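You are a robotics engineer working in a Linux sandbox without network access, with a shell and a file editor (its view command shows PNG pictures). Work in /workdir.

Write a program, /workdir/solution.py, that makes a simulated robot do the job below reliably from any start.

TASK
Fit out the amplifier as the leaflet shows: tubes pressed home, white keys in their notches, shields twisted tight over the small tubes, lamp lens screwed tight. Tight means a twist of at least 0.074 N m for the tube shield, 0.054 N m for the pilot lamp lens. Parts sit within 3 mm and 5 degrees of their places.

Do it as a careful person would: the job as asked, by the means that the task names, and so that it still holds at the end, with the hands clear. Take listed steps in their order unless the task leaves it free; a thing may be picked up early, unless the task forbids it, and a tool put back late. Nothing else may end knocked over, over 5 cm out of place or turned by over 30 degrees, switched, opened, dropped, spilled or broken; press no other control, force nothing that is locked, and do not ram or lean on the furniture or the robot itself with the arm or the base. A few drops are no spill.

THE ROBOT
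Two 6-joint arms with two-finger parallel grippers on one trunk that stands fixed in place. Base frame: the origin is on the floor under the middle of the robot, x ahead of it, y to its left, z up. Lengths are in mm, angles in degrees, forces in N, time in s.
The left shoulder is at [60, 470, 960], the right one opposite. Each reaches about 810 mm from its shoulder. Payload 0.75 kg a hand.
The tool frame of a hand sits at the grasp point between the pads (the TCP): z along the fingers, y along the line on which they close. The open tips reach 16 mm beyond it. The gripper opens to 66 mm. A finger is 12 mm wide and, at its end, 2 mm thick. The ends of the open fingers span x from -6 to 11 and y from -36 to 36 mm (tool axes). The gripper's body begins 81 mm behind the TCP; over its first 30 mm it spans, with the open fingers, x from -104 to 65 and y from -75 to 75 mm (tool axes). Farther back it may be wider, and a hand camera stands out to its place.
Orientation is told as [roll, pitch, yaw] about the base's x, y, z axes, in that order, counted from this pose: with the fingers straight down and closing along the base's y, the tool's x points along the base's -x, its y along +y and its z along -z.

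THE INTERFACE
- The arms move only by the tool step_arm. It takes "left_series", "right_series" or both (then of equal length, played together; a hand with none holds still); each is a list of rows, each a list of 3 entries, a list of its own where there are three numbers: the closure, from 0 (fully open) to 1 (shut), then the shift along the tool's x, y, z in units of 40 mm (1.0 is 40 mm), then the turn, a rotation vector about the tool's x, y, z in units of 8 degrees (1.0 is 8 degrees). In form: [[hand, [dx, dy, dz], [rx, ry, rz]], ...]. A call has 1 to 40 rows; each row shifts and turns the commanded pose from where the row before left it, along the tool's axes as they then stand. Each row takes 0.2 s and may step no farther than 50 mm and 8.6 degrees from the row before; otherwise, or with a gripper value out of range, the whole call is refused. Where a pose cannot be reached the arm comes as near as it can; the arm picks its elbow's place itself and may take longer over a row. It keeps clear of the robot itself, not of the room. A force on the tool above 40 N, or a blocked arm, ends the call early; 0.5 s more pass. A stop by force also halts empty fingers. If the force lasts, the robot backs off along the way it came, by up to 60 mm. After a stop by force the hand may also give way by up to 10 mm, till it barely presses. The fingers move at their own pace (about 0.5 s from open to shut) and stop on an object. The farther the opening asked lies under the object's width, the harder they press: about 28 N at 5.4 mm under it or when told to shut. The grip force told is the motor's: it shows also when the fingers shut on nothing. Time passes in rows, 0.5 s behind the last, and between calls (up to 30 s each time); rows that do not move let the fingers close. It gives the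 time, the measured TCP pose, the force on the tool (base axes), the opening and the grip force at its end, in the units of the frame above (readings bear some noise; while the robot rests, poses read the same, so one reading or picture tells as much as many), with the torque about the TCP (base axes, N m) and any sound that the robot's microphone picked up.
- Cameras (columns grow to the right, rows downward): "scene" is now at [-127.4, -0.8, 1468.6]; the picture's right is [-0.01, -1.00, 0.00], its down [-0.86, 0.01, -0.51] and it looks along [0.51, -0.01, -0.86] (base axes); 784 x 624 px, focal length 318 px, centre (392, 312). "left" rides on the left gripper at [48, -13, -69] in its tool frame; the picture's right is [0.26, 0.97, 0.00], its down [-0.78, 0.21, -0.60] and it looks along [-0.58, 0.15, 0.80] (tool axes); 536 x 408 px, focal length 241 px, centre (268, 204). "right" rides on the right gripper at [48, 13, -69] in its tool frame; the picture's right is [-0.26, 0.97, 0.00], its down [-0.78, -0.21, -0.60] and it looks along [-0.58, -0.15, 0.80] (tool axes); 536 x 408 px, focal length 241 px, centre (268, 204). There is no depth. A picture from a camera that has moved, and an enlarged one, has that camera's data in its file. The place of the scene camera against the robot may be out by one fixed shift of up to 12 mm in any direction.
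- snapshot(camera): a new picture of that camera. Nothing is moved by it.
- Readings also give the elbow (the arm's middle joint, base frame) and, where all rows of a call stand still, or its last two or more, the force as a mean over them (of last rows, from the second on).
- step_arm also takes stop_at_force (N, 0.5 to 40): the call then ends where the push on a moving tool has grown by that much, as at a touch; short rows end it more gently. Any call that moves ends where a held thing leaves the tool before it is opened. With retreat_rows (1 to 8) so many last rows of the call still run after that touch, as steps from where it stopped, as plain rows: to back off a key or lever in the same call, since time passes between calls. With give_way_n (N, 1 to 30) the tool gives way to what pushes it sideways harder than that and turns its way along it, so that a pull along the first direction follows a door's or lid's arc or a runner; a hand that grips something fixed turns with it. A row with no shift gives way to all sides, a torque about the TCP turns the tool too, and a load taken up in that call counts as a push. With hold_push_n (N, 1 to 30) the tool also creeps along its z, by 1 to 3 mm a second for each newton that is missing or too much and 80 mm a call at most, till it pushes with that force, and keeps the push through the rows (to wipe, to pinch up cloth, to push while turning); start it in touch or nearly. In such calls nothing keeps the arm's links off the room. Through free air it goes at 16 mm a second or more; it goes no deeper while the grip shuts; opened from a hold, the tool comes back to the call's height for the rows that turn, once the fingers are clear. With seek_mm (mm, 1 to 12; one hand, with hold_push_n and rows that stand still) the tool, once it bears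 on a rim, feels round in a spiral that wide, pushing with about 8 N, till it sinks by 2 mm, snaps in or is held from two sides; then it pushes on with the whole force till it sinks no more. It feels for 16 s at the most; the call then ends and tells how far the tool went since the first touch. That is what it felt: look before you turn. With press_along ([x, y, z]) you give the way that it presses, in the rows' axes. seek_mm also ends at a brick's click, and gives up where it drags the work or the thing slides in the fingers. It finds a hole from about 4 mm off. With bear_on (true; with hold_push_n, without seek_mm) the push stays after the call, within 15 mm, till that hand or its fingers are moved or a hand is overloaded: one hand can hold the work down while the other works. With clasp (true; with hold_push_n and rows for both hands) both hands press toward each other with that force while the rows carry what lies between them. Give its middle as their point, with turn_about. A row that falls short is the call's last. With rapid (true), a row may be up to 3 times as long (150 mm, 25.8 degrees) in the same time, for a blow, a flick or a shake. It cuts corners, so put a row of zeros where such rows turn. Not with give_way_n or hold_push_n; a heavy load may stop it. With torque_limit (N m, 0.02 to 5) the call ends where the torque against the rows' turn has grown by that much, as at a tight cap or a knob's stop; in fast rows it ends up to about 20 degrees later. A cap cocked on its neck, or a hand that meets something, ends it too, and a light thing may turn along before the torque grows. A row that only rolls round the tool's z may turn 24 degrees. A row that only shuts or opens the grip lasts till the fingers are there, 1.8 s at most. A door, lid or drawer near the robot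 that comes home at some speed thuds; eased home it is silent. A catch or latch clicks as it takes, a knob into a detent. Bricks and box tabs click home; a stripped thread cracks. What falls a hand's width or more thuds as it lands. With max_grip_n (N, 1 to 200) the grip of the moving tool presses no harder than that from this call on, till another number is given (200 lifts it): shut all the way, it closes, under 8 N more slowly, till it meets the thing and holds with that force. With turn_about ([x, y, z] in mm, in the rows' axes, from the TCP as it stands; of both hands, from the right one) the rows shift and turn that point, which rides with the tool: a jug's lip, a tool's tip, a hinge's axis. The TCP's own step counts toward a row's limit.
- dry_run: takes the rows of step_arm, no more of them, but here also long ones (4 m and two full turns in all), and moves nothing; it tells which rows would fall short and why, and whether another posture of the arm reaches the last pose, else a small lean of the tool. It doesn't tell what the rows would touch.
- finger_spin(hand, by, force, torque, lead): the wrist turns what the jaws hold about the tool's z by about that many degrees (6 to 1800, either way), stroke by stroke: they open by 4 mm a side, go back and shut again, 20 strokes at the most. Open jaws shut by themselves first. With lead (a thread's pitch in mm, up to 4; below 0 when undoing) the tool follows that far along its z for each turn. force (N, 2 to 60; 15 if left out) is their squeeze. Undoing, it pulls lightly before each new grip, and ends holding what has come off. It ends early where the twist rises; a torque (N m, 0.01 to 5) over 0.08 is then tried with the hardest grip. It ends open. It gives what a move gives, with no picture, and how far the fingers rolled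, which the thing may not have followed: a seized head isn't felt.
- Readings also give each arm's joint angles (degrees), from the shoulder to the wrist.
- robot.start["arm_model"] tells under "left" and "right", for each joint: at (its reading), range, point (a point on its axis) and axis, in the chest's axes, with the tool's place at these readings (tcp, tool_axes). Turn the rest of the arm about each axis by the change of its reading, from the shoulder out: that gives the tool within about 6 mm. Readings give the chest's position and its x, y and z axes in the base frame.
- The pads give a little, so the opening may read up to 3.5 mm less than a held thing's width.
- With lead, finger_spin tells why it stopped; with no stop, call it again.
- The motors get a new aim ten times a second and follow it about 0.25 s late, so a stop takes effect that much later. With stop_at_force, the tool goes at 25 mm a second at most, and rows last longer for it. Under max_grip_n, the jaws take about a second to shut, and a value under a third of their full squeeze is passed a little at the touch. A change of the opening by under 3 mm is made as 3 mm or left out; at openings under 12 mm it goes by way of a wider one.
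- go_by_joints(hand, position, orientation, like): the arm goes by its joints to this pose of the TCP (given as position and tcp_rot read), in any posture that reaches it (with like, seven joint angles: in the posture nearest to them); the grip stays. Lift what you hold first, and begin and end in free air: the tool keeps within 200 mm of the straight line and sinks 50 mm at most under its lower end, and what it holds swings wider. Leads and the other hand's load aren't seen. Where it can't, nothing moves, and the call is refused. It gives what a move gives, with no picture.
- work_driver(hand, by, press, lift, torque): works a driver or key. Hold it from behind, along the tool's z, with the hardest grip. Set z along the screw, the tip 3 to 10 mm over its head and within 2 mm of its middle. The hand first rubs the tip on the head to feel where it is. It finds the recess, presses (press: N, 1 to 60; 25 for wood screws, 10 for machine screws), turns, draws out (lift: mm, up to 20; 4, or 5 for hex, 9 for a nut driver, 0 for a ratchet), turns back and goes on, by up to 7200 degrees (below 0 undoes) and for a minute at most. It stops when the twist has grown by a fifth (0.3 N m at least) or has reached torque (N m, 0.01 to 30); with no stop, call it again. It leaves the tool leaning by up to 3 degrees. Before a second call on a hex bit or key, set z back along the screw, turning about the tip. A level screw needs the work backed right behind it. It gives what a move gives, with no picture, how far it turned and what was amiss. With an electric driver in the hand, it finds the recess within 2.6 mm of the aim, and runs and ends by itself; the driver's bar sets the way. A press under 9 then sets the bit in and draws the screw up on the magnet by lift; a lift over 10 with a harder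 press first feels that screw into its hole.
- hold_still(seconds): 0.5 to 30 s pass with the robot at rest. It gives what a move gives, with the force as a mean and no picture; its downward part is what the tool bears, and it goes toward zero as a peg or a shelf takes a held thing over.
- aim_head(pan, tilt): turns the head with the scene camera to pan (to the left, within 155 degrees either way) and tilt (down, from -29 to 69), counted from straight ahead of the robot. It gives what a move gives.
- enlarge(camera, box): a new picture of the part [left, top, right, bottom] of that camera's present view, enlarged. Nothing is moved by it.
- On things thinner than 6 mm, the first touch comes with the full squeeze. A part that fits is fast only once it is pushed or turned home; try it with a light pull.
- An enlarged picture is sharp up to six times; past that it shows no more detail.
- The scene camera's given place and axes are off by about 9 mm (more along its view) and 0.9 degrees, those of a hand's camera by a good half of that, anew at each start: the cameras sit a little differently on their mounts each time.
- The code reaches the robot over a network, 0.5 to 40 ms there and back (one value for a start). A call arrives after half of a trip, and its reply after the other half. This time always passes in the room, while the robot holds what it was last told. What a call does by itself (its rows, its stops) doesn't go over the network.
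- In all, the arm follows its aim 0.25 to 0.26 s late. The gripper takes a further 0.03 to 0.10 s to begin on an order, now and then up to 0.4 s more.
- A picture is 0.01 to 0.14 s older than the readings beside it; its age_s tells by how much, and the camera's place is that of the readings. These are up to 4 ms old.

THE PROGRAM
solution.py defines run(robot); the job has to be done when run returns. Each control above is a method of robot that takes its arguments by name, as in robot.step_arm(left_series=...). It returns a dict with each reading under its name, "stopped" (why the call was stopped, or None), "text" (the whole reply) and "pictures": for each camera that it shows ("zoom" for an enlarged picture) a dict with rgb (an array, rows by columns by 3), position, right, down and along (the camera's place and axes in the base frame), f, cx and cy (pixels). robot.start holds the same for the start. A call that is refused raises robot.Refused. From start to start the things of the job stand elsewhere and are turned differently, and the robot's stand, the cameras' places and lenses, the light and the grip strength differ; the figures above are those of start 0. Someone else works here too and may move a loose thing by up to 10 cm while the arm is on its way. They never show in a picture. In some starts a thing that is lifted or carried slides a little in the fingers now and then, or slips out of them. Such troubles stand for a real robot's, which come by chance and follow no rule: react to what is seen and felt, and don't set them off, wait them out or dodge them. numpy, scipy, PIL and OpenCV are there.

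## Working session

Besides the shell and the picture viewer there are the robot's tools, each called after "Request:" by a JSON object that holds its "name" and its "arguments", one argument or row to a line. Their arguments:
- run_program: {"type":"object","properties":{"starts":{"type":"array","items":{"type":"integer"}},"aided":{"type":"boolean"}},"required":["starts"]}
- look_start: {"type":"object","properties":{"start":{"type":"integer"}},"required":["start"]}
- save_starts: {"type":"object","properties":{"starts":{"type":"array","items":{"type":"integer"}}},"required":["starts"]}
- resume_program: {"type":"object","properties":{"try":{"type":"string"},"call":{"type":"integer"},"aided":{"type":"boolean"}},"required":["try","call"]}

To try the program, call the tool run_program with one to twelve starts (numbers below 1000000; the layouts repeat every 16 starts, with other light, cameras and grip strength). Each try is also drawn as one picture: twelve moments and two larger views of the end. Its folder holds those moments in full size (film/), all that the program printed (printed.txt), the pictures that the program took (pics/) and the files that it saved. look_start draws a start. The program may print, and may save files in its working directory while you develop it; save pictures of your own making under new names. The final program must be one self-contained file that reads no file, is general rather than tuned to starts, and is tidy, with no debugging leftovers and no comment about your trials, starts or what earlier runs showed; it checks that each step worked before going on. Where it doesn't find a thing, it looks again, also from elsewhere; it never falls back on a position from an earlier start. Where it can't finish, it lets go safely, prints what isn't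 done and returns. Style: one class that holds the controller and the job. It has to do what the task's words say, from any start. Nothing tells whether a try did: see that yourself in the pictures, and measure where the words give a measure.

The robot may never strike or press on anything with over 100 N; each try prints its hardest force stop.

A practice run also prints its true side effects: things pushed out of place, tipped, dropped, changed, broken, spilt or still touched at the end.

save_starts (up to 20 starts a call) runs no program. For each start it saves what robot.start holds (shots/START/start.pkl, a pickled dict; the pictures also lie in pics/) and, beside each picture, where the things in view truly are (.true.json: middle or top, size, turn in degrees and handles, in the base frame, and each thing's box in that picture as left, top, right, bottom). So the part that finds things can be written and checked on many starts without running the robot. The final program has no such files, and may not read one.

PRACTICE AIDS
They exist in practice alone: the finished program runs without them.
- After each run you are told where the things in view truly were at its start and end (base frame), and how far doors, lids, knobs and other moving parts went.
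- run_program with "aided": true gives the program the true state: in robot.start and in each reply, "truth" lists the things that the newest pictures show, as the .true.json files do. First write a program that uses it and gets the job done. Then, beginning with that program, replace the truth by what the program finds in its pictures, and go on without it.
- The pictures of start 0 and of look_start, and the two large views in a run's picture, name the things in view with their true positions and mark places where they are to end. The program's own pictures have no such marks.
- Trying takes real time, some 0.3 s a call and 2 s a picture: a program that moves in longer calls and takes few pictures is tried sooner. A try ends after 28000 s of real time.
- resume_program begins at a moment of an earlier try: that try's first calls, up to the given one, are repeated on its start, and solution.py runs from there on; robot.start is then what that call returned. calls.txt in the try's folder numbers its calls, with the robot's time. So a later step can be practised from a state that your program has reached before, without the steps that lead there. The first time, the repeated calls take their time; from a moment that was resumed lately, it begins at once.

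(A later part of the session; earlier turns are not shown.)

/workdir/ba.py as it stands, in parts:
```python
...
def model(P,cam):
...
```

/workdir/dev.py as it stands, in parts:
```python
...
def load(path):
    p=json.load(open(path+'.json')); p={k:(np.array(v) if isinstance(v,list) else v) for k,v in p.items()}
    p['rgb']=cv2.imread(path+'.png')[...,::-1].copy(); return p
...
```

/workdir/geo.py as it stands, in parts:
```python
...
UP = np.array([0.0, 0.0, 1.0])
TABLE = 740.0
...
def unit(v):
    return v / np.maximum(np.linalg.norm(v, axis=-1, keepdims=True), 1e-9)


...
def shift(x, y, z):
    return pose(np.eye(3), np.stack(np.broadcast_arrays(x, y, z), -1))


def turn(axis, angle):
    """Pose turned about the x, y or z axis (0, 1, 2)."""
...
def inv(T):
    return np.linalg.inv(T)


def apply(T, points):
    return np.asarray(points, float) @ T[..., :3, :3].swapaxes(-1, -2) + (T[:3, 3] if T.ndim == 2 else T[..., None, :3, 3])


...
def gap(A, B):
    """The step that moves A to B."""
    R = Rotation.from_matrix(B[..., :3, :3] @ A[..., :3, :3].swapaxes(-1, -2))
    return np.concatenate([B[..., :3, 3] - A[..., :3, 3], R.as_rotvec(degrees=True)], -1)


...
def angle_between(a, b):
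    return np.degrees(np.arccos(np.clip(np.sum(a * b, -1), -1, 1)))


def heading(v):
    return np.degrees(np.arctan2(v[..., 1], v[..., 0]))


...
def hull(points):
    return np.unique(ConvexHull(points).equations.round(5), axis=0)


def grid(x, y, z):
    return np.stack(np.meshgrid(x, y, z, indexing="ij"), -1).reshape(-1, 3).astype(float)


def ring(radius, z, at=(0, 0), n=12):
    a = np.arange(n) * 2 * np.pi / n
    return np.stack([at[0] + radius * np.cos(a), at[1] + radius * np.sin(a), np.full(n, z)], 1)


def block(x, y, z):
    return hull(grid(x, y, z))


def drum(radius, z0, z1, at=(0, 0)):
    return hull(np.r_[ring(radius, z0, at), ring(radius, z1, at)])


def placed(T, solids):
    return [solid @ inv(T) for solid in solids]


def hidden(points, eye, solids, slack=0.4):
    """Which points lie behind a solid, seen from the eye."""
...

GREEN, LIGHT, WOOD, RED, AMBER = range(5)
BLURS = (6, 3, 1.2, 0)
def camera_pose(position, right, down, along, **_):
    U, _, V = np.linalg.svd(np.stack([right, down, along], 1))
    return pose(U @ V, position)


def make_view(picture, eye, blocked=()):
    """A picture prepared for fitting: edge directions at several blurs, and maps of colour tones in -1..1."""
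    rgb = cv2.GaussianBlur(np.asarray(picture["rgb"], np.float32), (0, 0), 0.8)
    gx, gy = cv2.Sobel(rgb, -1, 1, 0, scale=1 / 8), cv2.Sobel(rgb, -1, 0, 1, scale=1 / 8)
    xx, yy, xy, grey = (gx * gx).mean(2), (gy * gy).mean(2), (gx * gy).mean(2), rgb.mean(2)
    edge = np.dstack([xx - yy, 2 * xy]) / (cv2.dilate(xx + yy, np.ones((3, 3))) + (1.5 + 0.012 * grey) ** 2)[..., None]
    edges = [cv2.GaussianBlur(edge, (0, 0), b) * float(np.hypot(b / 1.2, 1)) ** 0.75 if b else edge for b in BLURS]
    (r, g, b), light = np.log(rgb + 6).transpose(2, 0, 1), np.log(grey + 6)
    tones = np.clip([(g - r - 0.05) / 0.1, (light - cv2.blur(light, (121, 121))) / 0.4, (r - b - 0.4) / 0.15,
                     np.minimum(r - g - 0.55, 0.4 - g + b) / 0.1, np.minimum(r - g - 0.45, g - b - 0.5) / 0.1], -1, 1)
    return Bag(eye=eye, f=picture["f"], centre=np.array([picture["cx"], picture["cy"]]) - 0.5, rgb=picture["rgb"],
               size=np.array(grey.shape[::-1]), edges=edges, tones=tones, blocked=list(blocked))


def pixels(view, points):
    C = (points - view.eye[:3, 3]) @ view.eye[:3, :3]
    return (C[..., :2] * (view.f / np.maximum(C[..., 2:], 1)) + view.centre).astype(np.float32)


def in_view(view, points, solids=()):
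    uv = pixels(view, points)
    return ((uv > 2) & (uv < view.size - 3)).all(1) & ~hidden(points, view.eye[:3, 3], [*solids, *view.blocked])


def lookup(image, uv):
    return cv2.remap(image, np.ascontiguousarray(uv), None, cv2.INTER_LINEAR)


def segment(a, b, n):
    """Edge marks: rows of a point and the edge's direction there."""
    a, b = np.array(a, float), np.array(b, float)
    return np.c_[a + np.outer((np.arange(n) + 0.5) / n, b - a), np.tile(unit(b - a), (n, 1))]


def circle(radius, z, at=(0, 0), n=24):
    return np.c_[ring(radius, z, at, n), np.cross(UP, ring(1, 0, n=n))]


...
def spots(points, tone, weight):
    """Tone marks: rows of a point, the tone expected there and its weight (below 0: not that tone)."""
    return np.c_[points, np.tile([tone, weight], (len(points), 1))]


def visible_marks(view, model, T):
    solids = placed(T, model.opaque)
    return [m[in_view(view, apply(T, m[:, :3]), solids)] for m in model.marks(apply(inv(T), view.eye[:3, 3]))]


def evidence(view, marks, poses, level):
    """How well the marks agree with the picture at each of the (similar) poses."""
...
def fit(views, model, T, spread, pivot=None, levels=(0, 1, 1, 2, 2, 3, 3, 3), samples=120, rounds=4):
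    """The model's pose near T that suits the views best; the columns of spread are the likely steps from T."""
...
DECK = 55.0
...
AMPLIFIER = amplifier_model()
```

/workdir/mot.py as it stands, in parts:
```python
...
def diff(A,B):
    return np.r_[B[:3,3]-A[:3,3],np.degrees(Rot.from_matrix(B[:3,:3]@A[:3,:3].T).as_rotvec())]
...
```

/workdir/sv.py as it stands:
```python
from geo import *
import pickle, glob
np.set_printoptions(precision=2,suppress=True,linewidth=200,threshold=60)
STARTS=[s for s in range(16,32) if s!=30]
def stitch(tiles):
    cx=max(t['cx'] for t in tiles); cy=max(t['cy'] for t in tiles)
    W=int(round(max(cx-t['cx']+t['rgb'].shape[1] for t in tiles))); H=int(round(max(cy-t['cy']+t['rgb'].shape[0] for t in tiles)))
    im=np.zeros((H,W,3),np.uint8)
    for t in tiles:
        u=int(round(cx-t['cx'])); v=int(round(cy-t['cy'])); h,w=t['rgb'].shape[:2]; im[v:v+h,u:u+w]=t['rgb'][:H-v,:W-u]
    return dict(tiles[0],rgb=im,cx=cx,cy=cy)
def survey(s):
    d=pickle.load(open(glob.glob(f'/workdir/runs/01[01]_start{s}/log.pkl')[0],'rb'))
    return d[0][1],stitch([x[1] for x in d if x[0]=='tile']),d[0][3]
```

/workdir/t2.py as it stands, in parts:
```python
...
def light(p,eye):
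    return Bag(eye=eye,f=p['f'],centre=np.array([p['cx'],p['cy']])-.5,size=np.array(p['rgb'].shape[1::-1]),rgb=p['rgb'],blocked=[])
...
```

View /workdir/tmp/m.png

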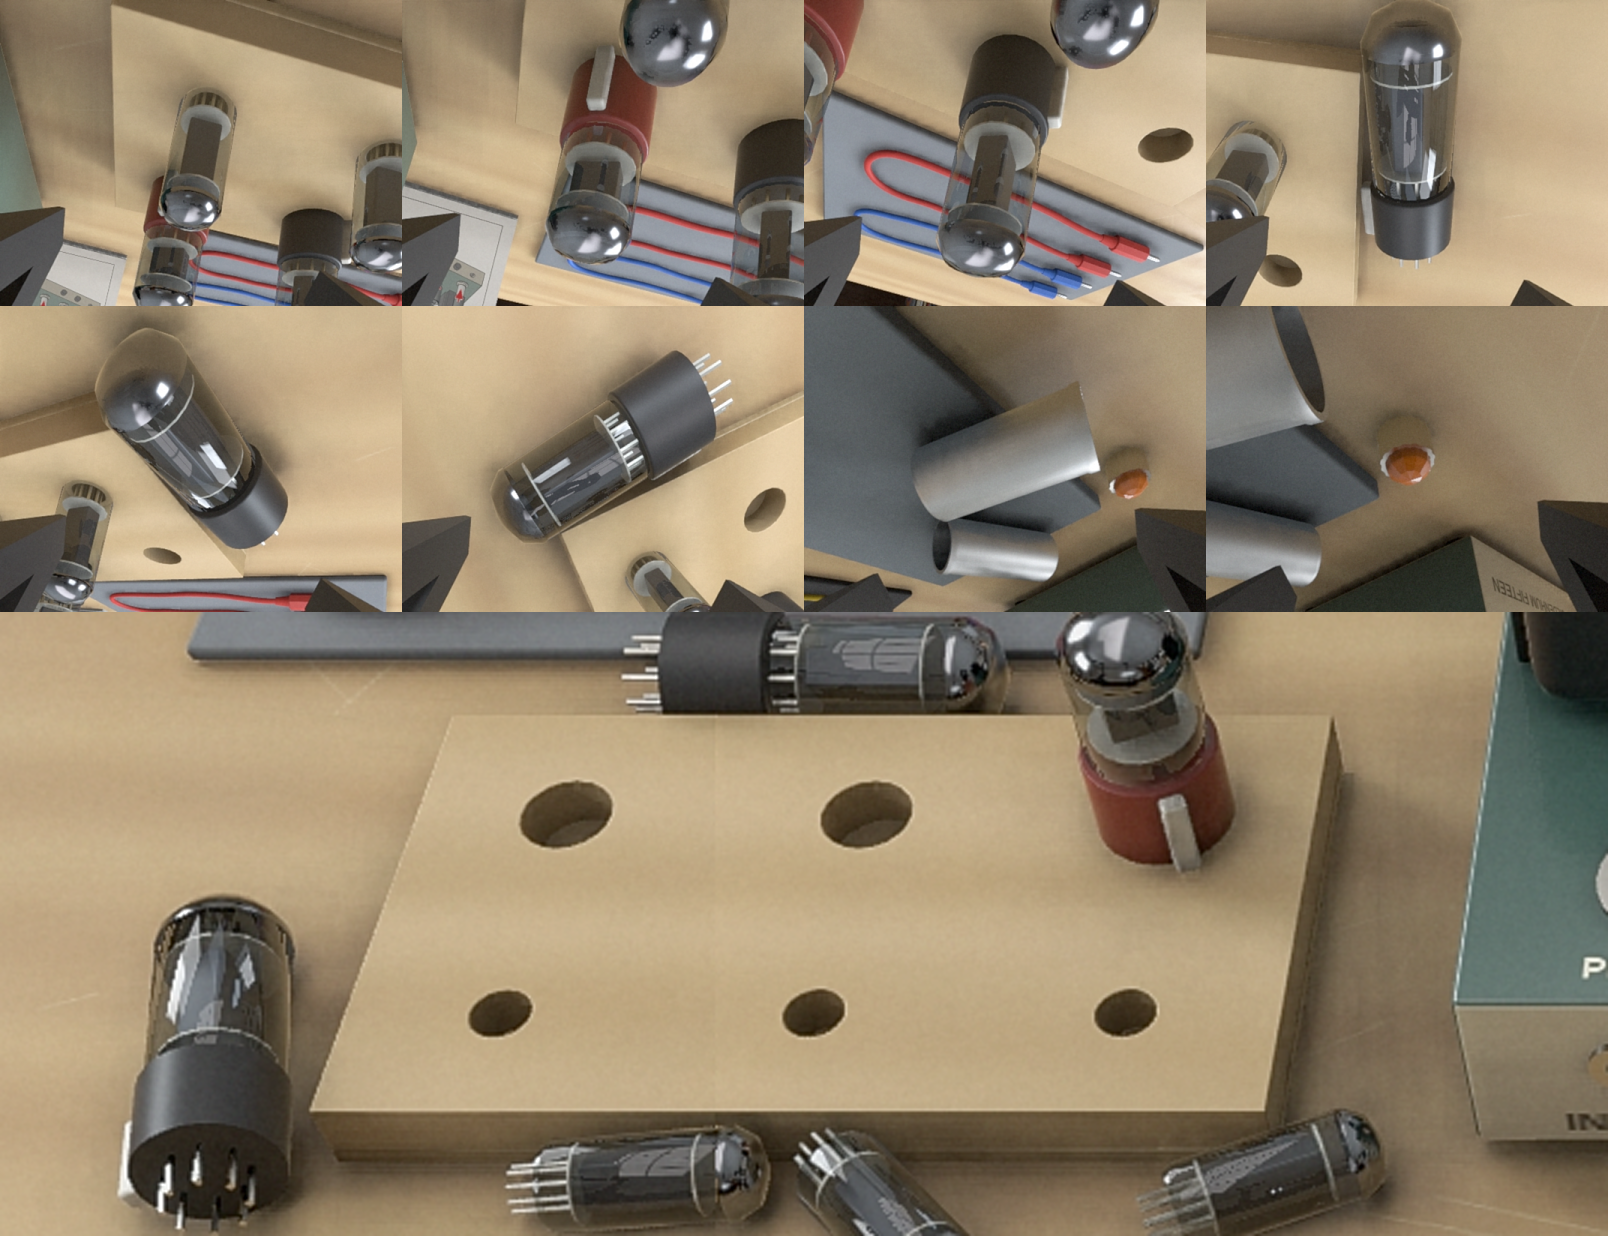

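```bash
cd /workdir && mkdir -p old && cp geo.py parts.py ctl.py exp.py old/ && python - <<'EOF'
s=open('/workdir/geo.py').read()
s=s.replace("GREEN, LIGHT, WOOD, RED, AMBER = range(5)","GREEN, LIGHT, WOOD, RED, AMBER, PALE, DARK = range(7)")
a=s.index("    tones = np.clip([(g - r"); b=s.index("    return Bag(eye=eye")
s=s[:a]+'''    level = light - np.percentile(light[::4, ::4], 85)
    tones = np.clip([(g - r - 0.05) / 0.1, (light - cv2.blur(light, (121, 121))) / 0.4, (r - b - 0.24) / 0.12,
                     np.minimum(r - g - 0.55, 0.4 - g + b) / 0.1, np.minimum(r - g - 0.4, g - b - 0.45) / 0.1,
                     np.minimum((level + 0.65) / 0.25, (0.27 - r + b) / 0.1), -(level + 0.6) / 0.3], -1, 1)
'''+s[b:]
open('/workdir/geo.py','w').write(s)
EOF
cat > parts.py <<'EOF'
from geo import *

# ---------------------------------------------------------------- the loose things
# A part's frame: z up along its axis from the face on which it is seated, the white key toward -x.


def lathe_edges(eye, profile, sharp=()):
    """Outline and sharp rims of a turned body whose profile lists (radius, z) from the bottom up."""
    r, z = np.array(profile, float).T
    out_r, out_z = np.diff(z), -np.diff(r)
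    away, toward = np.hypot(*eye[:2]), np.arctan2(eye[1], eye[0])
    lead = out_r * r[:-1] - out_z * (eye[2] - z[:-1])
    marks = [np.zeros((0, 6))]
    for k in range(len(r) - 1):
        if k:
            rim = circle(r[k], z[k], n=32)
            below, above = (out_r[j] * (rim[:, :2] @ eye[:2]) / r[k] > lead[j] for j in (k - 1, k))
            marks.append(rim[below | above if k in sharp else below != above])
        if abs(lead[k]) < abs(out_r[k]) * away:
            for a in toward + np.array([1, -1]) * np.arccos(lead[k] / (out_r[k] * away)):
                ends = [(r[j] * np.cos(a), r[j] * np.sin(a), z[j]) for j in (k, k + 1)]
                marks.append(segment(*ends, int(np.hypot(out_r[k], out_z[k]) / 2.5) + 1))
    return np.vstack(marks)


def lathe_points(profile):
    return np.vstack([ring(r * 1.02, z) for r, z in profile])


def disc(radius, z0, z1):
    return [(0, z0), (radius, z0), (radius, z1), (0, z1)]


def facing(eye, radius, heights, angles=(-40, 0, 40)):
    """Points on the side of an upright cylinder that faces the eye."""
    a = np.radians(heading(eye) + np.array(angles))
    return np.vstack([np.c_[radius * np.cos(a), radius * np.sin(a), np.full(len(a), z)] for z in heights])


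def dome(radius, z0, top):
    return [(0, z0)] + [(radius * np.cos(a), z0 + (top - z0) * np.sin(a)) for a in (0, 0.5, 1.0)] + [(0, top)]


def tube_kind(name, glass, mica, micas, top, pins, base_tone=None):
    foot = 0 if base_tone is None else 25.4
    cap = dome(glass, top - 0.72 * glass - 1, top)
    bodies = [disc(mica, z - 0.3, z + 0.3) for z in micas] + [cap]
    base = [(0, 0), (15.9, 0), (15.9, 24), (14.6, foot), (0, foot)]

    def marks(eye):
        edges = [lathe_edges(eye, body) for body in bodies] + [lathe_edges(eye, [(glass, foot), (glass, cap[0][1])])]
        tones = [spots(facing(eye, mica / 2, np.linspace(micas[0] + 4, micas[1] - 3, 5), (-30, 30)), DARK, 1),
                 spots(facing(eye, pins[0], (pins[1] * 0.4, pins[1] * 0.8)), DARK, -0.5),
                 spots(facing(eye, glass * 0.9, [top - glass * 0.4]), WOOD, -1)]
        if base_tone is None:
            edges.append(lathe_edges(eye, disc(glass, 0, 1)[:3]))
        else:
            edges.append(lathe_edges(eye, base, (1,)))
            shell = facing(eye, 16.3, (4, 9, 15, 21), (-50, -17, 17, 50))
            tones += [spots(shell, base_tone, 1), spots(shell, RED, 1 if base_tone == RED else -0.3)]
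        return np.vstack(edges), np.vstack(tones)

    opaque = [hull(lathe_points(body)) for body in bodies + [base] * (foot > 0)]
    pieces = [lathe_points([(glass, foot)] + cap[1:]), lathe_points(disc(pins[0], pins[1], 0))] + [lathe_points(base)] * (foot > 0)
    return Bag(name=name, marks=marks, opaque=opaque, pieces=pieces, radius=glass, girth=15.9 if foot else glass,
               low=pins[1], top=top, keyed=foot > 0)


def shield_kind():
    can = [(0, 0), (13.6, 0), (13.2, 3.4), (13.2, 58), (11.5, 60), (0, 60)]

    def marks(eye):
        holes = [circle(11.85, 0, n=28)] * int(eye[2] < 0) + [circle(4.9, 60, n=16)] * int(eye[2] > 60)
        skin = facing(eye, 13.7, np.linspace(5, 55, 7))
        return np.vstack([lathe_edges(eye, can, (1, 4))] + holes), np.vstack([spots(skin, PALE, 0.7), spots(skin, DARK, -0.5)])

    return Bag(name="shield", marks=marks, opaque=[hull(lathe_points(can)) + [0, 0, 0, 0.3]], pieces=[lathe_points(can)],
               radius=13.2, girth=13.4, low=0, top=60, keyed=False)


def lens_kind():
    collar, jewel = disc(9.3, 0, 11.9), [(0, 11.9), (7.85, 11.9), (7.25, 14.6), (4.6, 17.2), (0, 18)]

    def marks(eye):
        edges = [lathe_edges(eye, collar, (2,)), lathe_edges(eye, jewel, (1,))] + [circle(4.5, 0, n=16)] * int(eye[2] < 0)
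        tones = [spots(np.r_[ring(7.6, 14.4), ring(4.7, 17.6, n=6)], AMBER, 2), spots(facing(eye, 9.6, (3, 8)), AMBER, -0.5)]
        return np.vstack(edges), np.vstack(tones)

    return Bag(name="lens", marks=marks, opaque=[hull(lathe_points(p)) for p in (collar, jewel)],
               pieces=[lathe_points(collar[1:3] + jewel[2:])], radius=9.3, girth=9.3, low=0, top=18, keyed=False)


def box_edges(x, y, z, counts):
    corner = grid(x, y, z)
    return np.vstack([segment(corner[i], corner[i | k], counts[k // 2]) for i in range(8) for k in (1, 2, 4) if not i & k])


def key_model():
    box = (-19.75, -15.9), (-2.7, 2.7), (0.7, 22)
    white = np.r_[grid([-20], (-1.2, 1.2), np.linspace(3, 20, 6)), grid([-18], (-3, 3), np.linspace(3, 20, 6))]
    marks = box_edges(*box, (8, 3, 2)), np.vstack([spots(white, DARK, -0.6), spots(white, PALE, 0.6), spots(white, RED, -0.2)])
    return Bag(marks=lambda eye: marks, opaque=[block(*box), drum(16.2, 0, 25)], corners=grid(*box))


def slab_kind(name, half_x, half_y, height, holes=(), wooden=1):
    box = (-half_x, half_x), (-half_y, half_y), (0, height)
    face = grid(np.linspace(-0.9, 0.9, 6) * half_x, np.linspace(-0.95, 0.95, 10) * half_y, [height + 0.5])
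    edges = np.vstack([box_edges(*box, (3, half_y // 3, half_x // 3))] + [circle(r, height, at) for r, at in holes])
    around = box_edges((-half_x - 9, half_x + 9), (-half_y - 9, half_y + 9), (height, height + 1), (0, 5, 4))[:, :3]
    tones = np.vstack([spots(face, WOOD, 0.5 * wooden), spots(around, WOOD, 0.5)])
    return Bag(name=name, marks=lambda eye: (edges, tones), opaque=[block(*box)], pieces=[grid(*box)], top=height, low=0)


POWER = tube_kind("power tube", 14.45, 12.5, (31.4, 61.9), 78, (9.8, -11), DARK)
RECTIFIER = tube_kind("rectifier", 14.45, 12.5, (31.4, 49.9), 66, (9.8, -11), RED)
SMALL = tube_kind("small tube", 10.5, 9.0, (7.3, 34.7), 47, (5.6, -7))
SHIELD, LENS, KEY = shield_kind(), lens_kind(), key_model()
HOLES = [(10.3, (27.5, y)) for y in (70, 0, -70)] + [(6.6, (-32, y)) for y in (70, 0, -70)]
HOLDER, BOARD = slab_kind("holder", 60, 105, 19, HOLES), slab_kind("board", 60, 85, 9, wooden=-1)
for _kind in (POWER, RECTIFIER, SMALL, SHIELD, LENS, HOLDER, BOARD):
    _kind.solids = [hull(points) for points in _kind.pieces]


def middle(kind, T):
    return apply(T, [[0, 0, (kind.low + kind.top) / 2]])[..., 0, :]


def lying(kind, direction, lean=90):
    """Pose of a part about its middle, with its top leaning toward the direction."""
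    return turn(2, direction) @ turn(1, lean) @ shift(0, 0, -(kind.low + kind.top) / 2)


def steps(T, place, lean, spin=0):
    """Likely steps of a thing from T: shifts (three sizes), leans of its axis and a turn about it."""
    spread = np.zeros((6, 6))
    spread[:3, :3], spread[3:, 3:] = np.diag(np.broadcast_to(place, 3)), T[:3, :3] * [lean, lean, spin]
    return spread[:, np.abs(spread).sum(0) > 0]


def merit(view, model, T, level=-1):
    """Evidence for the model at T, less what marks gather by chance."""
    edges, tones = marks = visible_marks(view, model, T)
    return evidence(view, marks, T[None], level)[0] - 0.15 * (len(edges) + np.abs(tones[:, 4]).sum())


def scan(view, model, attitudes, places, level, keep, apart=12):
    """The best few poses of the model among all attitudes at all places."""
    found = []
    cells = np.floor(places[:, :2] / 160).astype(int)
    for cell in np.unique(cells, axis=0):
        near = places[(cells == cell).all(1)]
        for attitude in attitudes:
            T = shift(*near.mean(0)) @ attitude
            marks = [m[::2] for m in model.marks(apply(inv(T), view.eye[:3, 3]))]
            marks = [m[~hidden(m[:, :3], apply(inv(T), view.eye[:3, 3]), model.opaque)] for m in marks]
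            poses = shift(*near.T) @ attitude
            score = evidence(view, marks, poses, level)
            for _ in range(3):
                i = np.argmax(score)
                found.append((score[i], poses[i], near[i]))
                score[np.linalg.norm(near - near[i], axis=1) < apart] = -np.inf
    best = []
    for _, T, place in sorted(found, key=lambda f: -f[0]):
        if all(np.linalg.norm(place - p) > apart or angle_between(T[:3, 2], B[:3, 2]) > 50 for B, p in best):
            best.append((T, place))
            if len(best) == keep:
                break
    return [T for T, _ in best]


def mosaic(tiles):
    """Enlarged pictures of one camera view as one picture."""
    cx, cy = (max(t[key] for t in tiles) for key in ("cx", "cy"))
    size = [int(max(c - t[key] + t["rgb"].shape[axis] for t in tiles)) for c, key, axis in ((cx, "cx", 1), (cy, "cy", 0))]
    rgb = np.zeros((size[1], size[0], 3), np.uint8)
    for t in tiles:
        offset = np.array([[1, 0, cx - t["cx"]], [0, 1, cy - t["cy"]]])
        cv2.warpAffine(np.asarray(t["rgb"], np.uint8), offset, size, rgb, cv2.INTER_NEAREST, cv2.BORDER_TRANSPARENT)
    return dict(tiles[0], rgb=rgb, cx=cx, cy=cy)


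def find_amplifier(view):
    """The amplifier's pose; corrects the camera's height and lean by it, as the amplifier stands level on the table."""
    places = grid(np.arange(400, 760, 8), np.arange(-260, 260, 8), [TABLE + DECK])
    places = places[lookup(view.tones[GREEN], pixels(view, places[None] - [12, 0, 0]))[0] > 0]
    if not len(places):
        return None
    T = scan(view, AMPLIFIER, turn(2, np.arange(-30, 31, 3)), places, 0, 1)[0]
    found = fit([view], AMPLIFIER, T, steps(T, (8, 8, 12), 1.2, 2))
    T = found.T
    level = shift(*T[:2, 3], TABLE + DECK) @ turn(2, heading(T[:3, 0]))
    eye = level @ inv(T) @ view.eye
    back = shift(*(view.eye - eye)[:2, 3], 0)
    view.eye = back @ eye
    return back @ level if found.match > 0.3 else None


def find_slab(view, kind):
    places = grid(np.arange(300, 740, 6), np.arange(-600, 600, 6), [TABLE])
    places = places[in_view(view, places + UP * kind.top)]
    found = [fit([view], kind, T, steps(T, (4, 4, 0), 0, 3), rounds=2)
             for T in scan(view, kind, turn(2, np.arange(-36, 37, 4)), places, 0, 6, 25)]
    return max(found, key=lambda f: f.score)


def footing(slabs, kind, T, eye):
    """Slides a part along the line of sight until it rests on the table, on a slab or in one of the holder's holes."""
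    centre, upright = middle(kind, T), T[2, 2] > 0.8
    depth = centre[2] - min(apply(T, points)[:, 2].min() for points in kind.pieces)

    def resting(height):
        return shift(*((centre - eye) * (height + depth - centre[2]) / (centre - eye)[2])) @ T

    for slab in slabs:
        sunk = slab.kind is HOLDER and upright
        P = resting(TABLE + slab.kind.top + kind.low * sunk)
        at = apply(inv(slab.T), P[:3, 3] if upright else middle(kind, P))
        if (np.abs(at[:2]) < slab.kind.pieces[0][-1, :2]).all() and (sunk or slab.kind is BOARD):
            return P
    return resting(TABLE)


def find_parts(view, wanted, slabs, reach):
    """Poses of the wanted parts (a list of kinds) in the view, nearer than x = reach; the surest come first."""
    eye, guesses = view.eye[:3, 3], []
    for kind in {k.name: k for k in wanted}.values():
        cue = cv2.blur(view.tones[AMBER] if kind is LENS else view.tones[PALE] if kind is SHIELD else view.tones[DARK], (9, 9))
        cue = cv2.dilate(cue, np.ones((13, 13)))
        around, half = np.arange(0, 360, 30 if kind is LENS else 10), (kind.top - kind.low) / 2
        found = []
        for height, attitudes in ((kind.girth + 3, lying(kind, around)), (half + 6, lying(kind, np.r_[0, around[::6]], np.r_[0, 0 * around[::6] + 25]))):
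            places = grid(np.arange(200, reach, 3), np.arange(-660, 660, 3), [TABLE + height])
            places = places[in_view(view, places)]
            places = places[lookup(cue, pixels(view, np.resize(places, (len(places) // 999 + 1, 999, 3)))).ravel()[:len(places)] > 0]
            found += scan(view, kind, attitudes, places, 1, 4 + 3 * wanted.count(kind)) if len(places) else []
        for T in found:
            T = fit([view], kind, T, steps(T, (2.5, 2.5, 0), 6), middle(kind, T), (1, 2, 2, 3), 60, 3).T
            guesses.append(Bag(kind=kind, T=footing(slabs, kind, T, eye)))
    view, wanted, parts = Bag(**{**vars(view), "blocked": list(view.blocked)}), list(wanted), []
    while guesses:
        merits = [merit(view, g.kind, g.T) for g in guesses]
        best = guesses.pop(int(np.argmax(merits)))
        best.merit = max(merits)
        if best.merit < 12:
            break
        parts.append(best)
        wanted.remove(best.kind)
        guesses = [g for g in guesses if g.kind in wanted]
        outline = apply(best.T, np.vstack(best.kind.pieces))
        view.blocked.append(hull(np.r_[outline, (outline + eye) / 2]))
    return parts
EOF
cat > tsv.py <<'EOF'
from sv import *
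from parts import *
import time,sys
NAMES={'power tube':POWER,'rectifier tube':RECTIFIER,'small glass tube':SMALL,'tube shield':SHIELD,'pilot lamp lens':LENS,'tube holder':HOLDER,'shield board':BOARD}
def draw(v,model,T,im,col,k=1):
    E,S=visible_marks(v,model,T)
    for u in pixels(v,apply(T,E[:,:3])): cv2.circle(im,(int(round((u[0]+.5)*k-.5)),int(round((u[1]+.5)*k-.5))),1,col,-1)
COL={'power tube':(255,0,0),'rectifier':(0,255,255),'small tube':(0,255,0),'shield':(0,0,255),'lens':(255,0,255),'holder':(255,255,0),'board':(255,255,0)}
def do(s):
    _,p,th=survey(s); t0=time.time()
    v=make_view(p,camera_pose(**p)); A=find_amplifier(v); t1=time.time()
    c=[t for t in th if 'chassis' in t['name']][0]; At=shift(*c['centre'][:2],TABLE+DECK)@turn(2,c['yaw']+90)@shift(6,0,0); M=At@inv(A)
    v.blocked=placed(A,AMPLIFIER.opaque)
    slabs=[]
    for k in (HOLDER,BOARD):
        f=find_slab(v,k); slabs.append(Bag(kind=k,T=f.T,merit=f.match*100))
    v.blocked+=placed(slabs[0].T,HOLDER.solids); t2=time.time()
    parts=find_parts(v,[POWER]*2+[RECTIFIER]+[SMALL]*3+[SHIELD]*3+[LENS],slabs,A[0,3]+150); t3=time.time()
    out=f'{s%16} amp {gap(At,A)[[0,1,5]].round(0)} n={len(parts)} t={t1-t0:.0f},{t2-t1:.0f},{t3-t2:.0f} '
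    im=(255*(v.rgb[...,::-1]/255.)**.8).astype(np.uint8).copy()
    for q in slabs+parts:
        m=apply(M,middle(q.kind,q.T)); ts=[t for t in th if NAMES.get(t['name']) is q.kind]
        t=min(ts,key=lambda t:np.linalg.norm(m-t['centre'])) if ts else dict(centre=m+99,tilt=0); e=np.linalg.norm(m-t['centre']); de=angle_between(q.T[:3,2],UP)-t['tilt']
        out+=f"{q.kind.name[:2]}{q.merit:.0f}:{e:.0f}"+(f'/{de:.0f}' if abs(de)>8 else '')+('!! ' if e>8 else ' ')
        draw(v,q.kind,q.T,im,COL[q.kind.name])
    cv2.imwrite(f'tmp/sv{s%16}.png',im); pickle.dump((A,[(q.kind.name,q.T) for q in slabs+parts]),open(f'tmp/sv{s%16}.pkl','wb'))
    return out
if __name__=='__main__':
    from multiprocessing import Pool
    cv2.setNumThreads(1)
    with Pool(2) as P:
        for o in P.imap(do,[16+int(a) for a in sys.argv[1:]] or STARTS): print(o,flush=True)
EOF
export OMP_NUM_THREADS=1 OPENBLAS_NUM_THREADS=1; time python tsv.py 0 1 3 13
```

```text
0 amp [-5. -5.  0.] n=9 t=2,5,33 ho64:171!! bo55:171!! sh91:0 po82:1 po78:2 sh51:508!! sh40:608/-13!! re29:32!! sm23:25/-52!! sm22:3 sm22:700/-9!! 
1 amp [-23.  -1.   0.] n=10 t=2,5,35 ho62:171!! bo59:171!! po80:1 re65:4 sh55:520!! sm54:1 sh53:2 po47:736!! sh45:593/-18!! le35:5/15 sm20:693!! sm18:544/-66!! 
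3 amp [ -4. -11.  -1.] n=10 t=3,7,35 ho54:171!! bo61:171!! sh91:1 po88:1 po76:1 sh74:0 re71:2 sh56:500/-19!! sm55:1 le30:4/9 sm19:30/-61!! sm18:607!! 
13 amp [-8.  5.  1.] n=10 t=3,5,34 ho65:171!! bo58:171!! sh85:2 po54:117/-81!! sh50:552!! sh49:606!! po47:645!! le35:5/10 re30:554/86!! sm24:37/-80!! sm24:5 sm21:84/-72!! 
real	1m25.985s
user	2m35.125s
sys	0m1.750s
```

```bash
cd /workdir && python - <<'EOF'
import cv2,numpy as np
cv2.imwrite('tmp/m.png',np.vstack([cv2.resize(cv2.imread(f'tmp/sv{i}.png'),(1568,312),interpolation=cv2.INTER_AREA) for i in (0,1,3,13)]))
EOF
```

```text
(no output)
```

View /workdir/tmp/m.png

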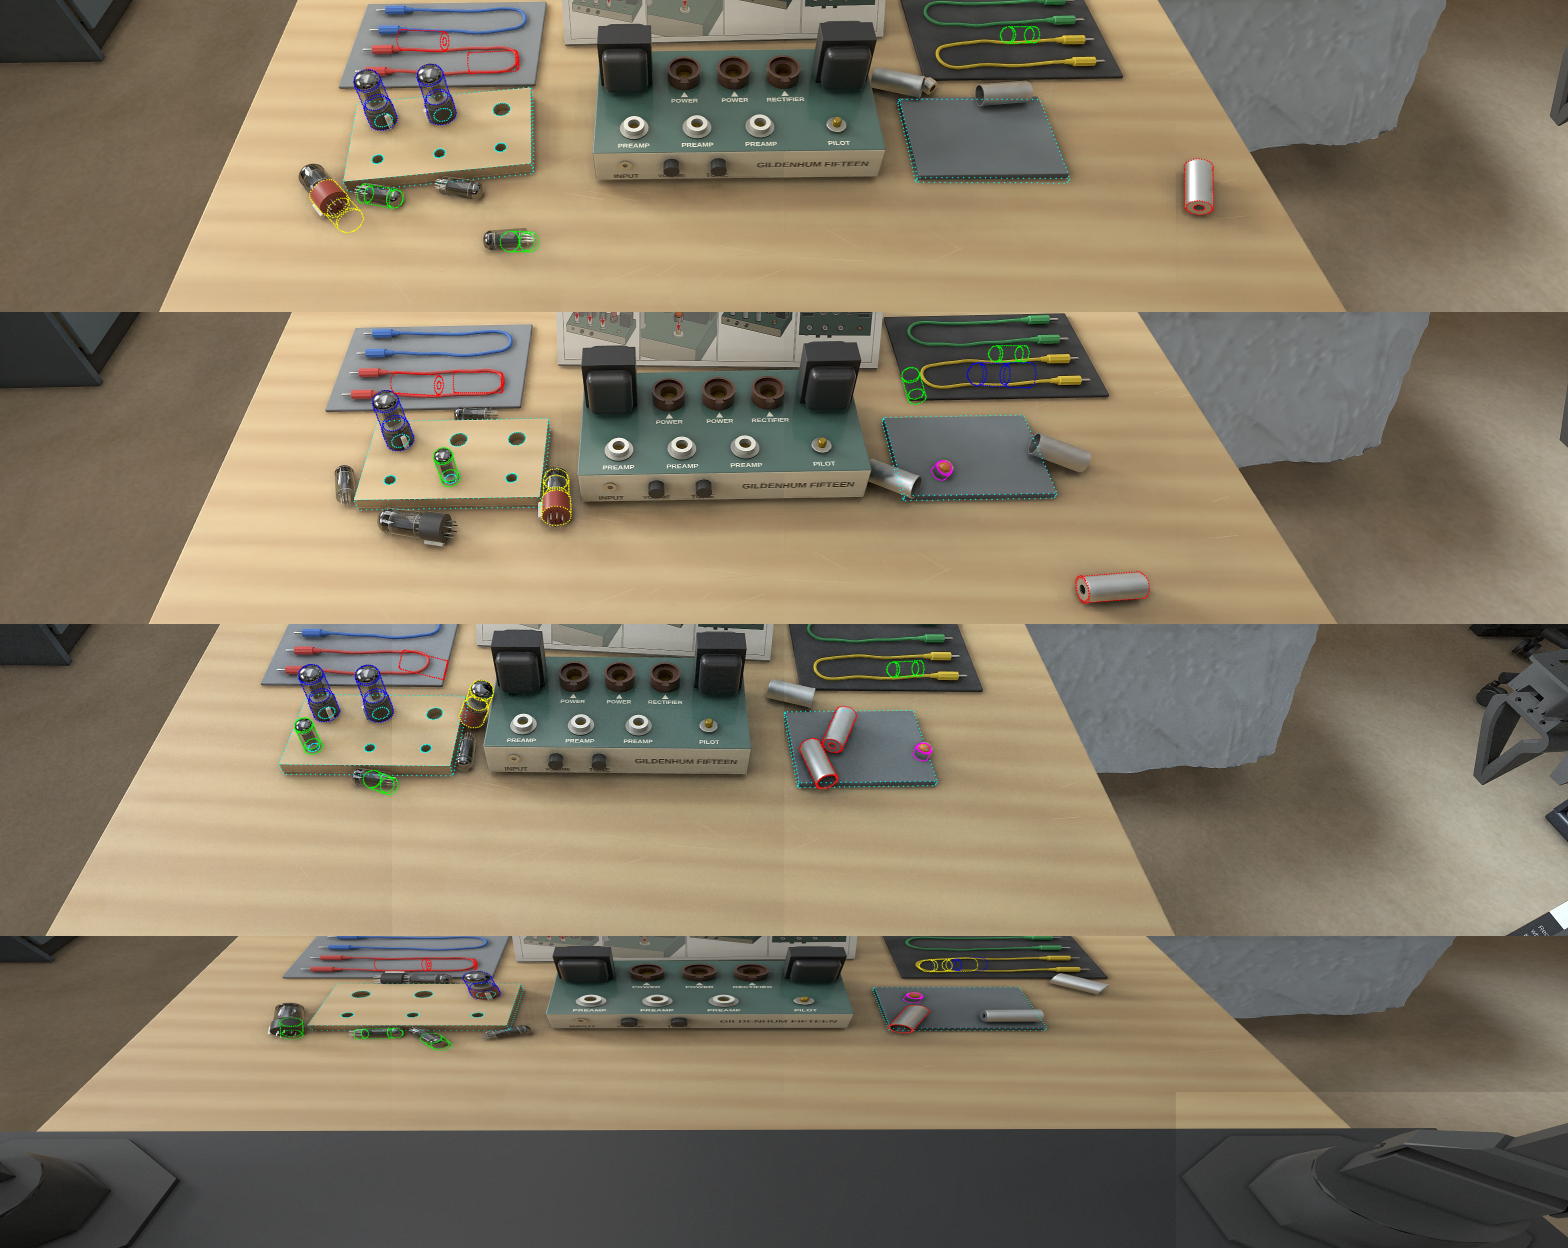

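```bash
cd /workdir && python - <<'EOF'
s=open('/workdir/geo.py').read()
s=s.replace("GREEN, LIGHT, WOOD, RED, AMBER, PALE, DARK = range(7)","GREEN, LIGHT, WOOD, RED, AMBER, PALE, DARK, SOOT = range(8)")
a=s.index("    tones = np.clip([(g - r"); b=s.index("    return Bag(eye=eye")
s=s[:a]+'''    wood, dark = (r - b - 0.26) / 0.12, -(level + 0.55) / 0.3
    tones = np.clip([(g - r - 0.05) / 0.1, (light - cv2.blur(light, (121, 121))) / 0.4, wood,
                     np.minimum(r - g - 0.55, 0.4 - g + b) / 0.1, np.minimum(r - g - 0.4, g - b - 0.45) / 0.1,
                     np.minimum(-dark + 0.3, -wood), dark, np.minimum(dark + 0.5, -wood)], -1, 1)
'''+s[b:]
open('/workdir/geo.py','w').write(s)
s=open('/workdir/parts.py').read()
s=s.replace('''def dome(radius''','''def surround(eye, radius, z0, z1):
    """Points that appear just outside an upright cylinder."""
    centre = UP * (z0 + z1) / 2
    sight = unit(eye - centre)
    across = unit(np.cross(UP, sight))
    half = (z1 - z0) / 2 * np.hypot(*sight[:2]) + radius * abs(sight[2])
    offsets = np.r_[grid((-radius - 4, radius + 4), np.linspace(-0.7, 0.7, 5) * half, [0]),
                    grid(np.array([-0.5, 0, 0.5]) * radius, (-half - 4, half + 4), [0])]
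    return centre + offsets @ np.array([across, np.cross(sight, across), sight])


def dome(radius''')
a=s.index("        tones = [spots(facing(eye, mica"); b=s.index("        if base_tone is None:\n")
s=s[:a]+'''        tones = [spots(facing(eye, mica / 2, np.linspace(micas[0] + 3, micas[1] - 2, 6), (-60, 0, 60)), SOOT, 0.8),
                 spots(facing(eye, pins[0], (pins[1] * 0.4, pins[1] * 0.8)), DARK, -0.5),
                 spots(facing(eye, glass * 0.9, [top - glass * 0.4]), WOOD, -1),
                 spots(surround(eye, 15.9 if foot else glass, 0, top), SOOT, -1.8 if base_tone == SOOT else -1.1)]
'''+s[b:]
s=s.replace("tones += [spots(shell, base_tone, 1), spots(shell, RED, 1 if base_tone == RED else -0.3)]","tones.append(spots(shell, base_tone, 1.6 if base_tone == RED else 0.9))")
s=s.replace("(9.8, -11), DARK)","(9.8, -11), SOOT)")
s=s.replace("np.vstack([spots(skin, PALE, 0.7), spots(skin, DARK, -0.5)])","np.vstack([spots(skin, PALE, 0.8), spots(surround(eye, 13.4, 0, 60), PALE, -1)])")
s=s.replace('''        cue = cv2.blur(view.tones[AMBER] if kind is LENS else view.tones[PALE] if kind is SHIELD else view.tones[DARK], (9, 9))
        cue = cv2.dilate(cue, np.ones((13, 13)))
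''','''        tone = view.tones[AMBER if kind is LENS else PALE if kind is SHIELD else SOOT]
        cue = cv2.dilate(cv2.blur(tone, (7, 7) if kind is LENS else (13, 13)) - cv2.blur(tone, (61, 61)), np.ones((15, 15))) - 0.35
''')
open('/workdir/parts.py','w').write(s)
s=open('/workdir/sv.py').read()
s=s.replace("stitch([x[1] for x in d if x[0]=='tile'])","stitch([x[1] for x in d if x[0]=='tile'][:4])")
open('/workdir/sv.py','w').write(s)
s=open('/workdir/tsv.py').read()
s=s.replace("e>8 else","e>8 and ts else")
open('/workdir/tsv.py','w').write(s)
EOF
export OMP_NUM_THREADS=1 OPENBLAS_NUM_THREADS=1; time python tsv.py 0 1 3 13;  python - <<'EOF'
import cv2,numpy as np
cv2.imwrite('/workdir/tmp/m.png',np.vstack([cv2.imread(f'/workdir/tmp/sv{i}.png')[40:500,480:2520] for i in (0,1,3,13)]))
EOF
```

```text
0 amp [-5. -5.  0.] n=9 t=1,4,15 ho64:171 bo55:171 sh97:0 re78:2 sh77:2 po57:1 sh49:2 sm46:1 sm37:2 po36:118/33!! sm32:1 
1 amp [-23.  -1.   0.] n=10 t=1,4,15 ho62:171 bo59:171 re80:3 sh80:1 po63:3 sm51:1 sh42:2 po41:712/-65!! sh41:520!! le35:5/15 sm29:24/-66!! sm26:544/-66!! 
3 amp [ -4. -11.  -1.] n=10 t=1,4,16 ho53:171 bo60:171 sh94:1 re79:3 sh75:0 sm50:1 sh41:535!! sm36:14/32!! po35:131/24!! le35:5/13 po34:541/24!! sm32:13/9!! 
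13 amp [-7.  5.  1.] n=10 t=2,4,16 ho65:171 bo59:171 sh86:2 sh66:1 sh54:1 po54:45/-70!! po53:679/-53!! re49:3 sm42:5 le34:5/12 sm31:12/10!! sm34:11!! 
real	0m43.176s
user	1m21.706s
sys	0m0.909s
```

```bash
cd /workdir && cat > gt.py <<'EOF'
from tsv import *
def prep(s):
    _,p,th=survey(s); v=make_view(p,camera_pose(**p)); A,found=pickle.load(open(f'tmp/base{s%16}.pkl','rb'))[1:]
    v.eye=pickle.load(open(f'tmp/base{s%16}.pkl','rb'))[0]
    slabs=[Bag(kind=k,T=T) for k,T in zip((HOLDER,BOARD),found)]
    v.blocked=placed(A,AMPLIFIER.opaque)+placed(slabs[0].T,HOLDER.solids)
    return v,A,slabs,th
def base(s):
    _,p,th=survey(s); v=make_view(p,camera_pose(**p)); A=find_amplifier(v)
    c=[t for t in th if 'chassis' in t['name']][0]; At=shift(*c['centre'][:2],TABLE+DECK)@turn(2,c['yaw']+90)@shift(6,0,0); M=At@inv(A)
    v.eye=M@v.eye; v.blocked=placed(At,AMPLIFIER.opaque)
    fs=[find_slab(v,k) for k in (HOLDER,BOARD)]
    pickle.dump((v.eye,At,[f.T for f in fs]),open(f'tmp/base{s%16}.pkl','wb'))
    v,A,slabs,th=prep(s); out=[]; txt=f'{s%16} slabs {fs[0].match:.2f} {fs[1].match:.2f}: '
    im=(255*(v.rgb[...,::-1]/255.)**.8).astype(np.uint8).copy(); crops=[]
    for t in th:
        k=NAMES.get(t['name'])
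        if k is None or k in(HOLDER,BOARD): continue
        att=lying(k,np.arange(0,360,6),t['tilt']); c=np.array(t['centre'])
        fs=[fit([v],k,T,steps(T,(1.5,1.5,1),3),middle(k,T),(1,2,2,3),60,3) for T in scan(v,k,att,c+grid(np.arange(-4,5,2),np.arange(-4,5,2),[0]),1,4,30)]
        ms=[merit(v,k,f.T) for f in fs]; T=fs[int(np.argmax(ms))].T; out.append((k.name,T)); txt+=f'{k.name[:2]}{max(ms):.0f} '
        u=pixels(v,c).astype(int); x0,y0=np.clip(u-65,0,v.size-130); cr=cv2.resize(im[y0:y0+130,x0:x0+130],None,fx=1.2,fy=1.2)
        for w in pixels(v,apply(T,visible_marks(v,k,T)[0][::2,:3])): cv2.circle(cr,tuple(np.round((w-[x0,y0]+.5)*1.2-.5).astype(int).tolist()),1,(0,255,0),-1)
        crops.append(cr)
    pickle.dump(out,open(f'tmp/gt{s%16}.pkl','wb'))
    return txt,np.hstack(crops+[crops[0]*0]*(10-len(crops)))
if __name__=='__main__':
    from multiprocessing import Pool
    cv2.setNumThreads(1)
    with Pool(2) as P: R=P.map(base,STARTS)
    print('\n'.join(r[0] for r in R)); cv2.imwrite('tmp/m.png',np.vstack([r[1] for r in R[:8]])); cv2.imwrite('tmp/m2.png',np.vstack([r[1] for r in R[8:]]))
EOF
export OMP_NUM_THREADS=1 OPENBLAS_NUM_THREADS=1; time python gt.py
```

```text
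0 slabs 0.64 0.59: po59 po29 re77 sm34 sm53 sm35 sh60 sh99 sh80 le-5 
1 slabs 0.62 0.59: po48 po64 re78 sm-0 sm56 sm39 sh57 sh73 sh81 le37 
2 slabs 0.48 0.63: po53 po63 re68 sm62 sm59 sm41 sh81 sh86 sh64 le22 
3 slabs 0.53 0.61: po50 po57 re78 sm55 sm20 sm27 sh75 sh98 sh76 le32 
4 slabs 0.53 0.56: po37 po48 re50 sm36 sm65 sm28 sh74 sh89 sh44 le38 
5 slabs 0.48 0.51: po50 po48 re57 sm65 sm47 sm52 sh86 sh43 sh89 le24 
6 slabs 0.61 0.54: po19 po49 re74 sm22 sm23 sm16 sh89 sh35 sh96 le38 
7 slabs 0.59 0.57: po13 po46 re29 sm54 sm20 sm43 sh59 sh88 sh75 le29 
8 slabs 0.47 0.66: po43 po41 re49 sm51 sm45 sm30 sh89 sh67 sh63 le32 
9 slabs 0.50 0.63: po57 po60 re66 sm44 sm58 sm53 sh47 sh85 sh89 le37 
10 slabs 0.58 0.55: po60 po58 re67 sm11 sm29 sm56 sh69 sh33 sh95 le34 
11 slabs 0.54 0.56: po49 po54 re27 sm54 sm55 sm62 sh80 sh64 sh61 le20 
12 slabs 0.46 0.57: po64 po53 re58 sm55 sm53 sm51 sh88 sh81 sh82 le44 
13 slabs 0.65 0.58: po68 po38 re60 sm30 sm31 sm43 sh79 sh92 sh91 le36 
15 slabs 0.68 0.56: po76 po54 re48 sm39 sm44 sm49 sh92 sh86 sh66 le29 
real	0m52.038s
user	1m34.403s
sys	0m3.481s
```

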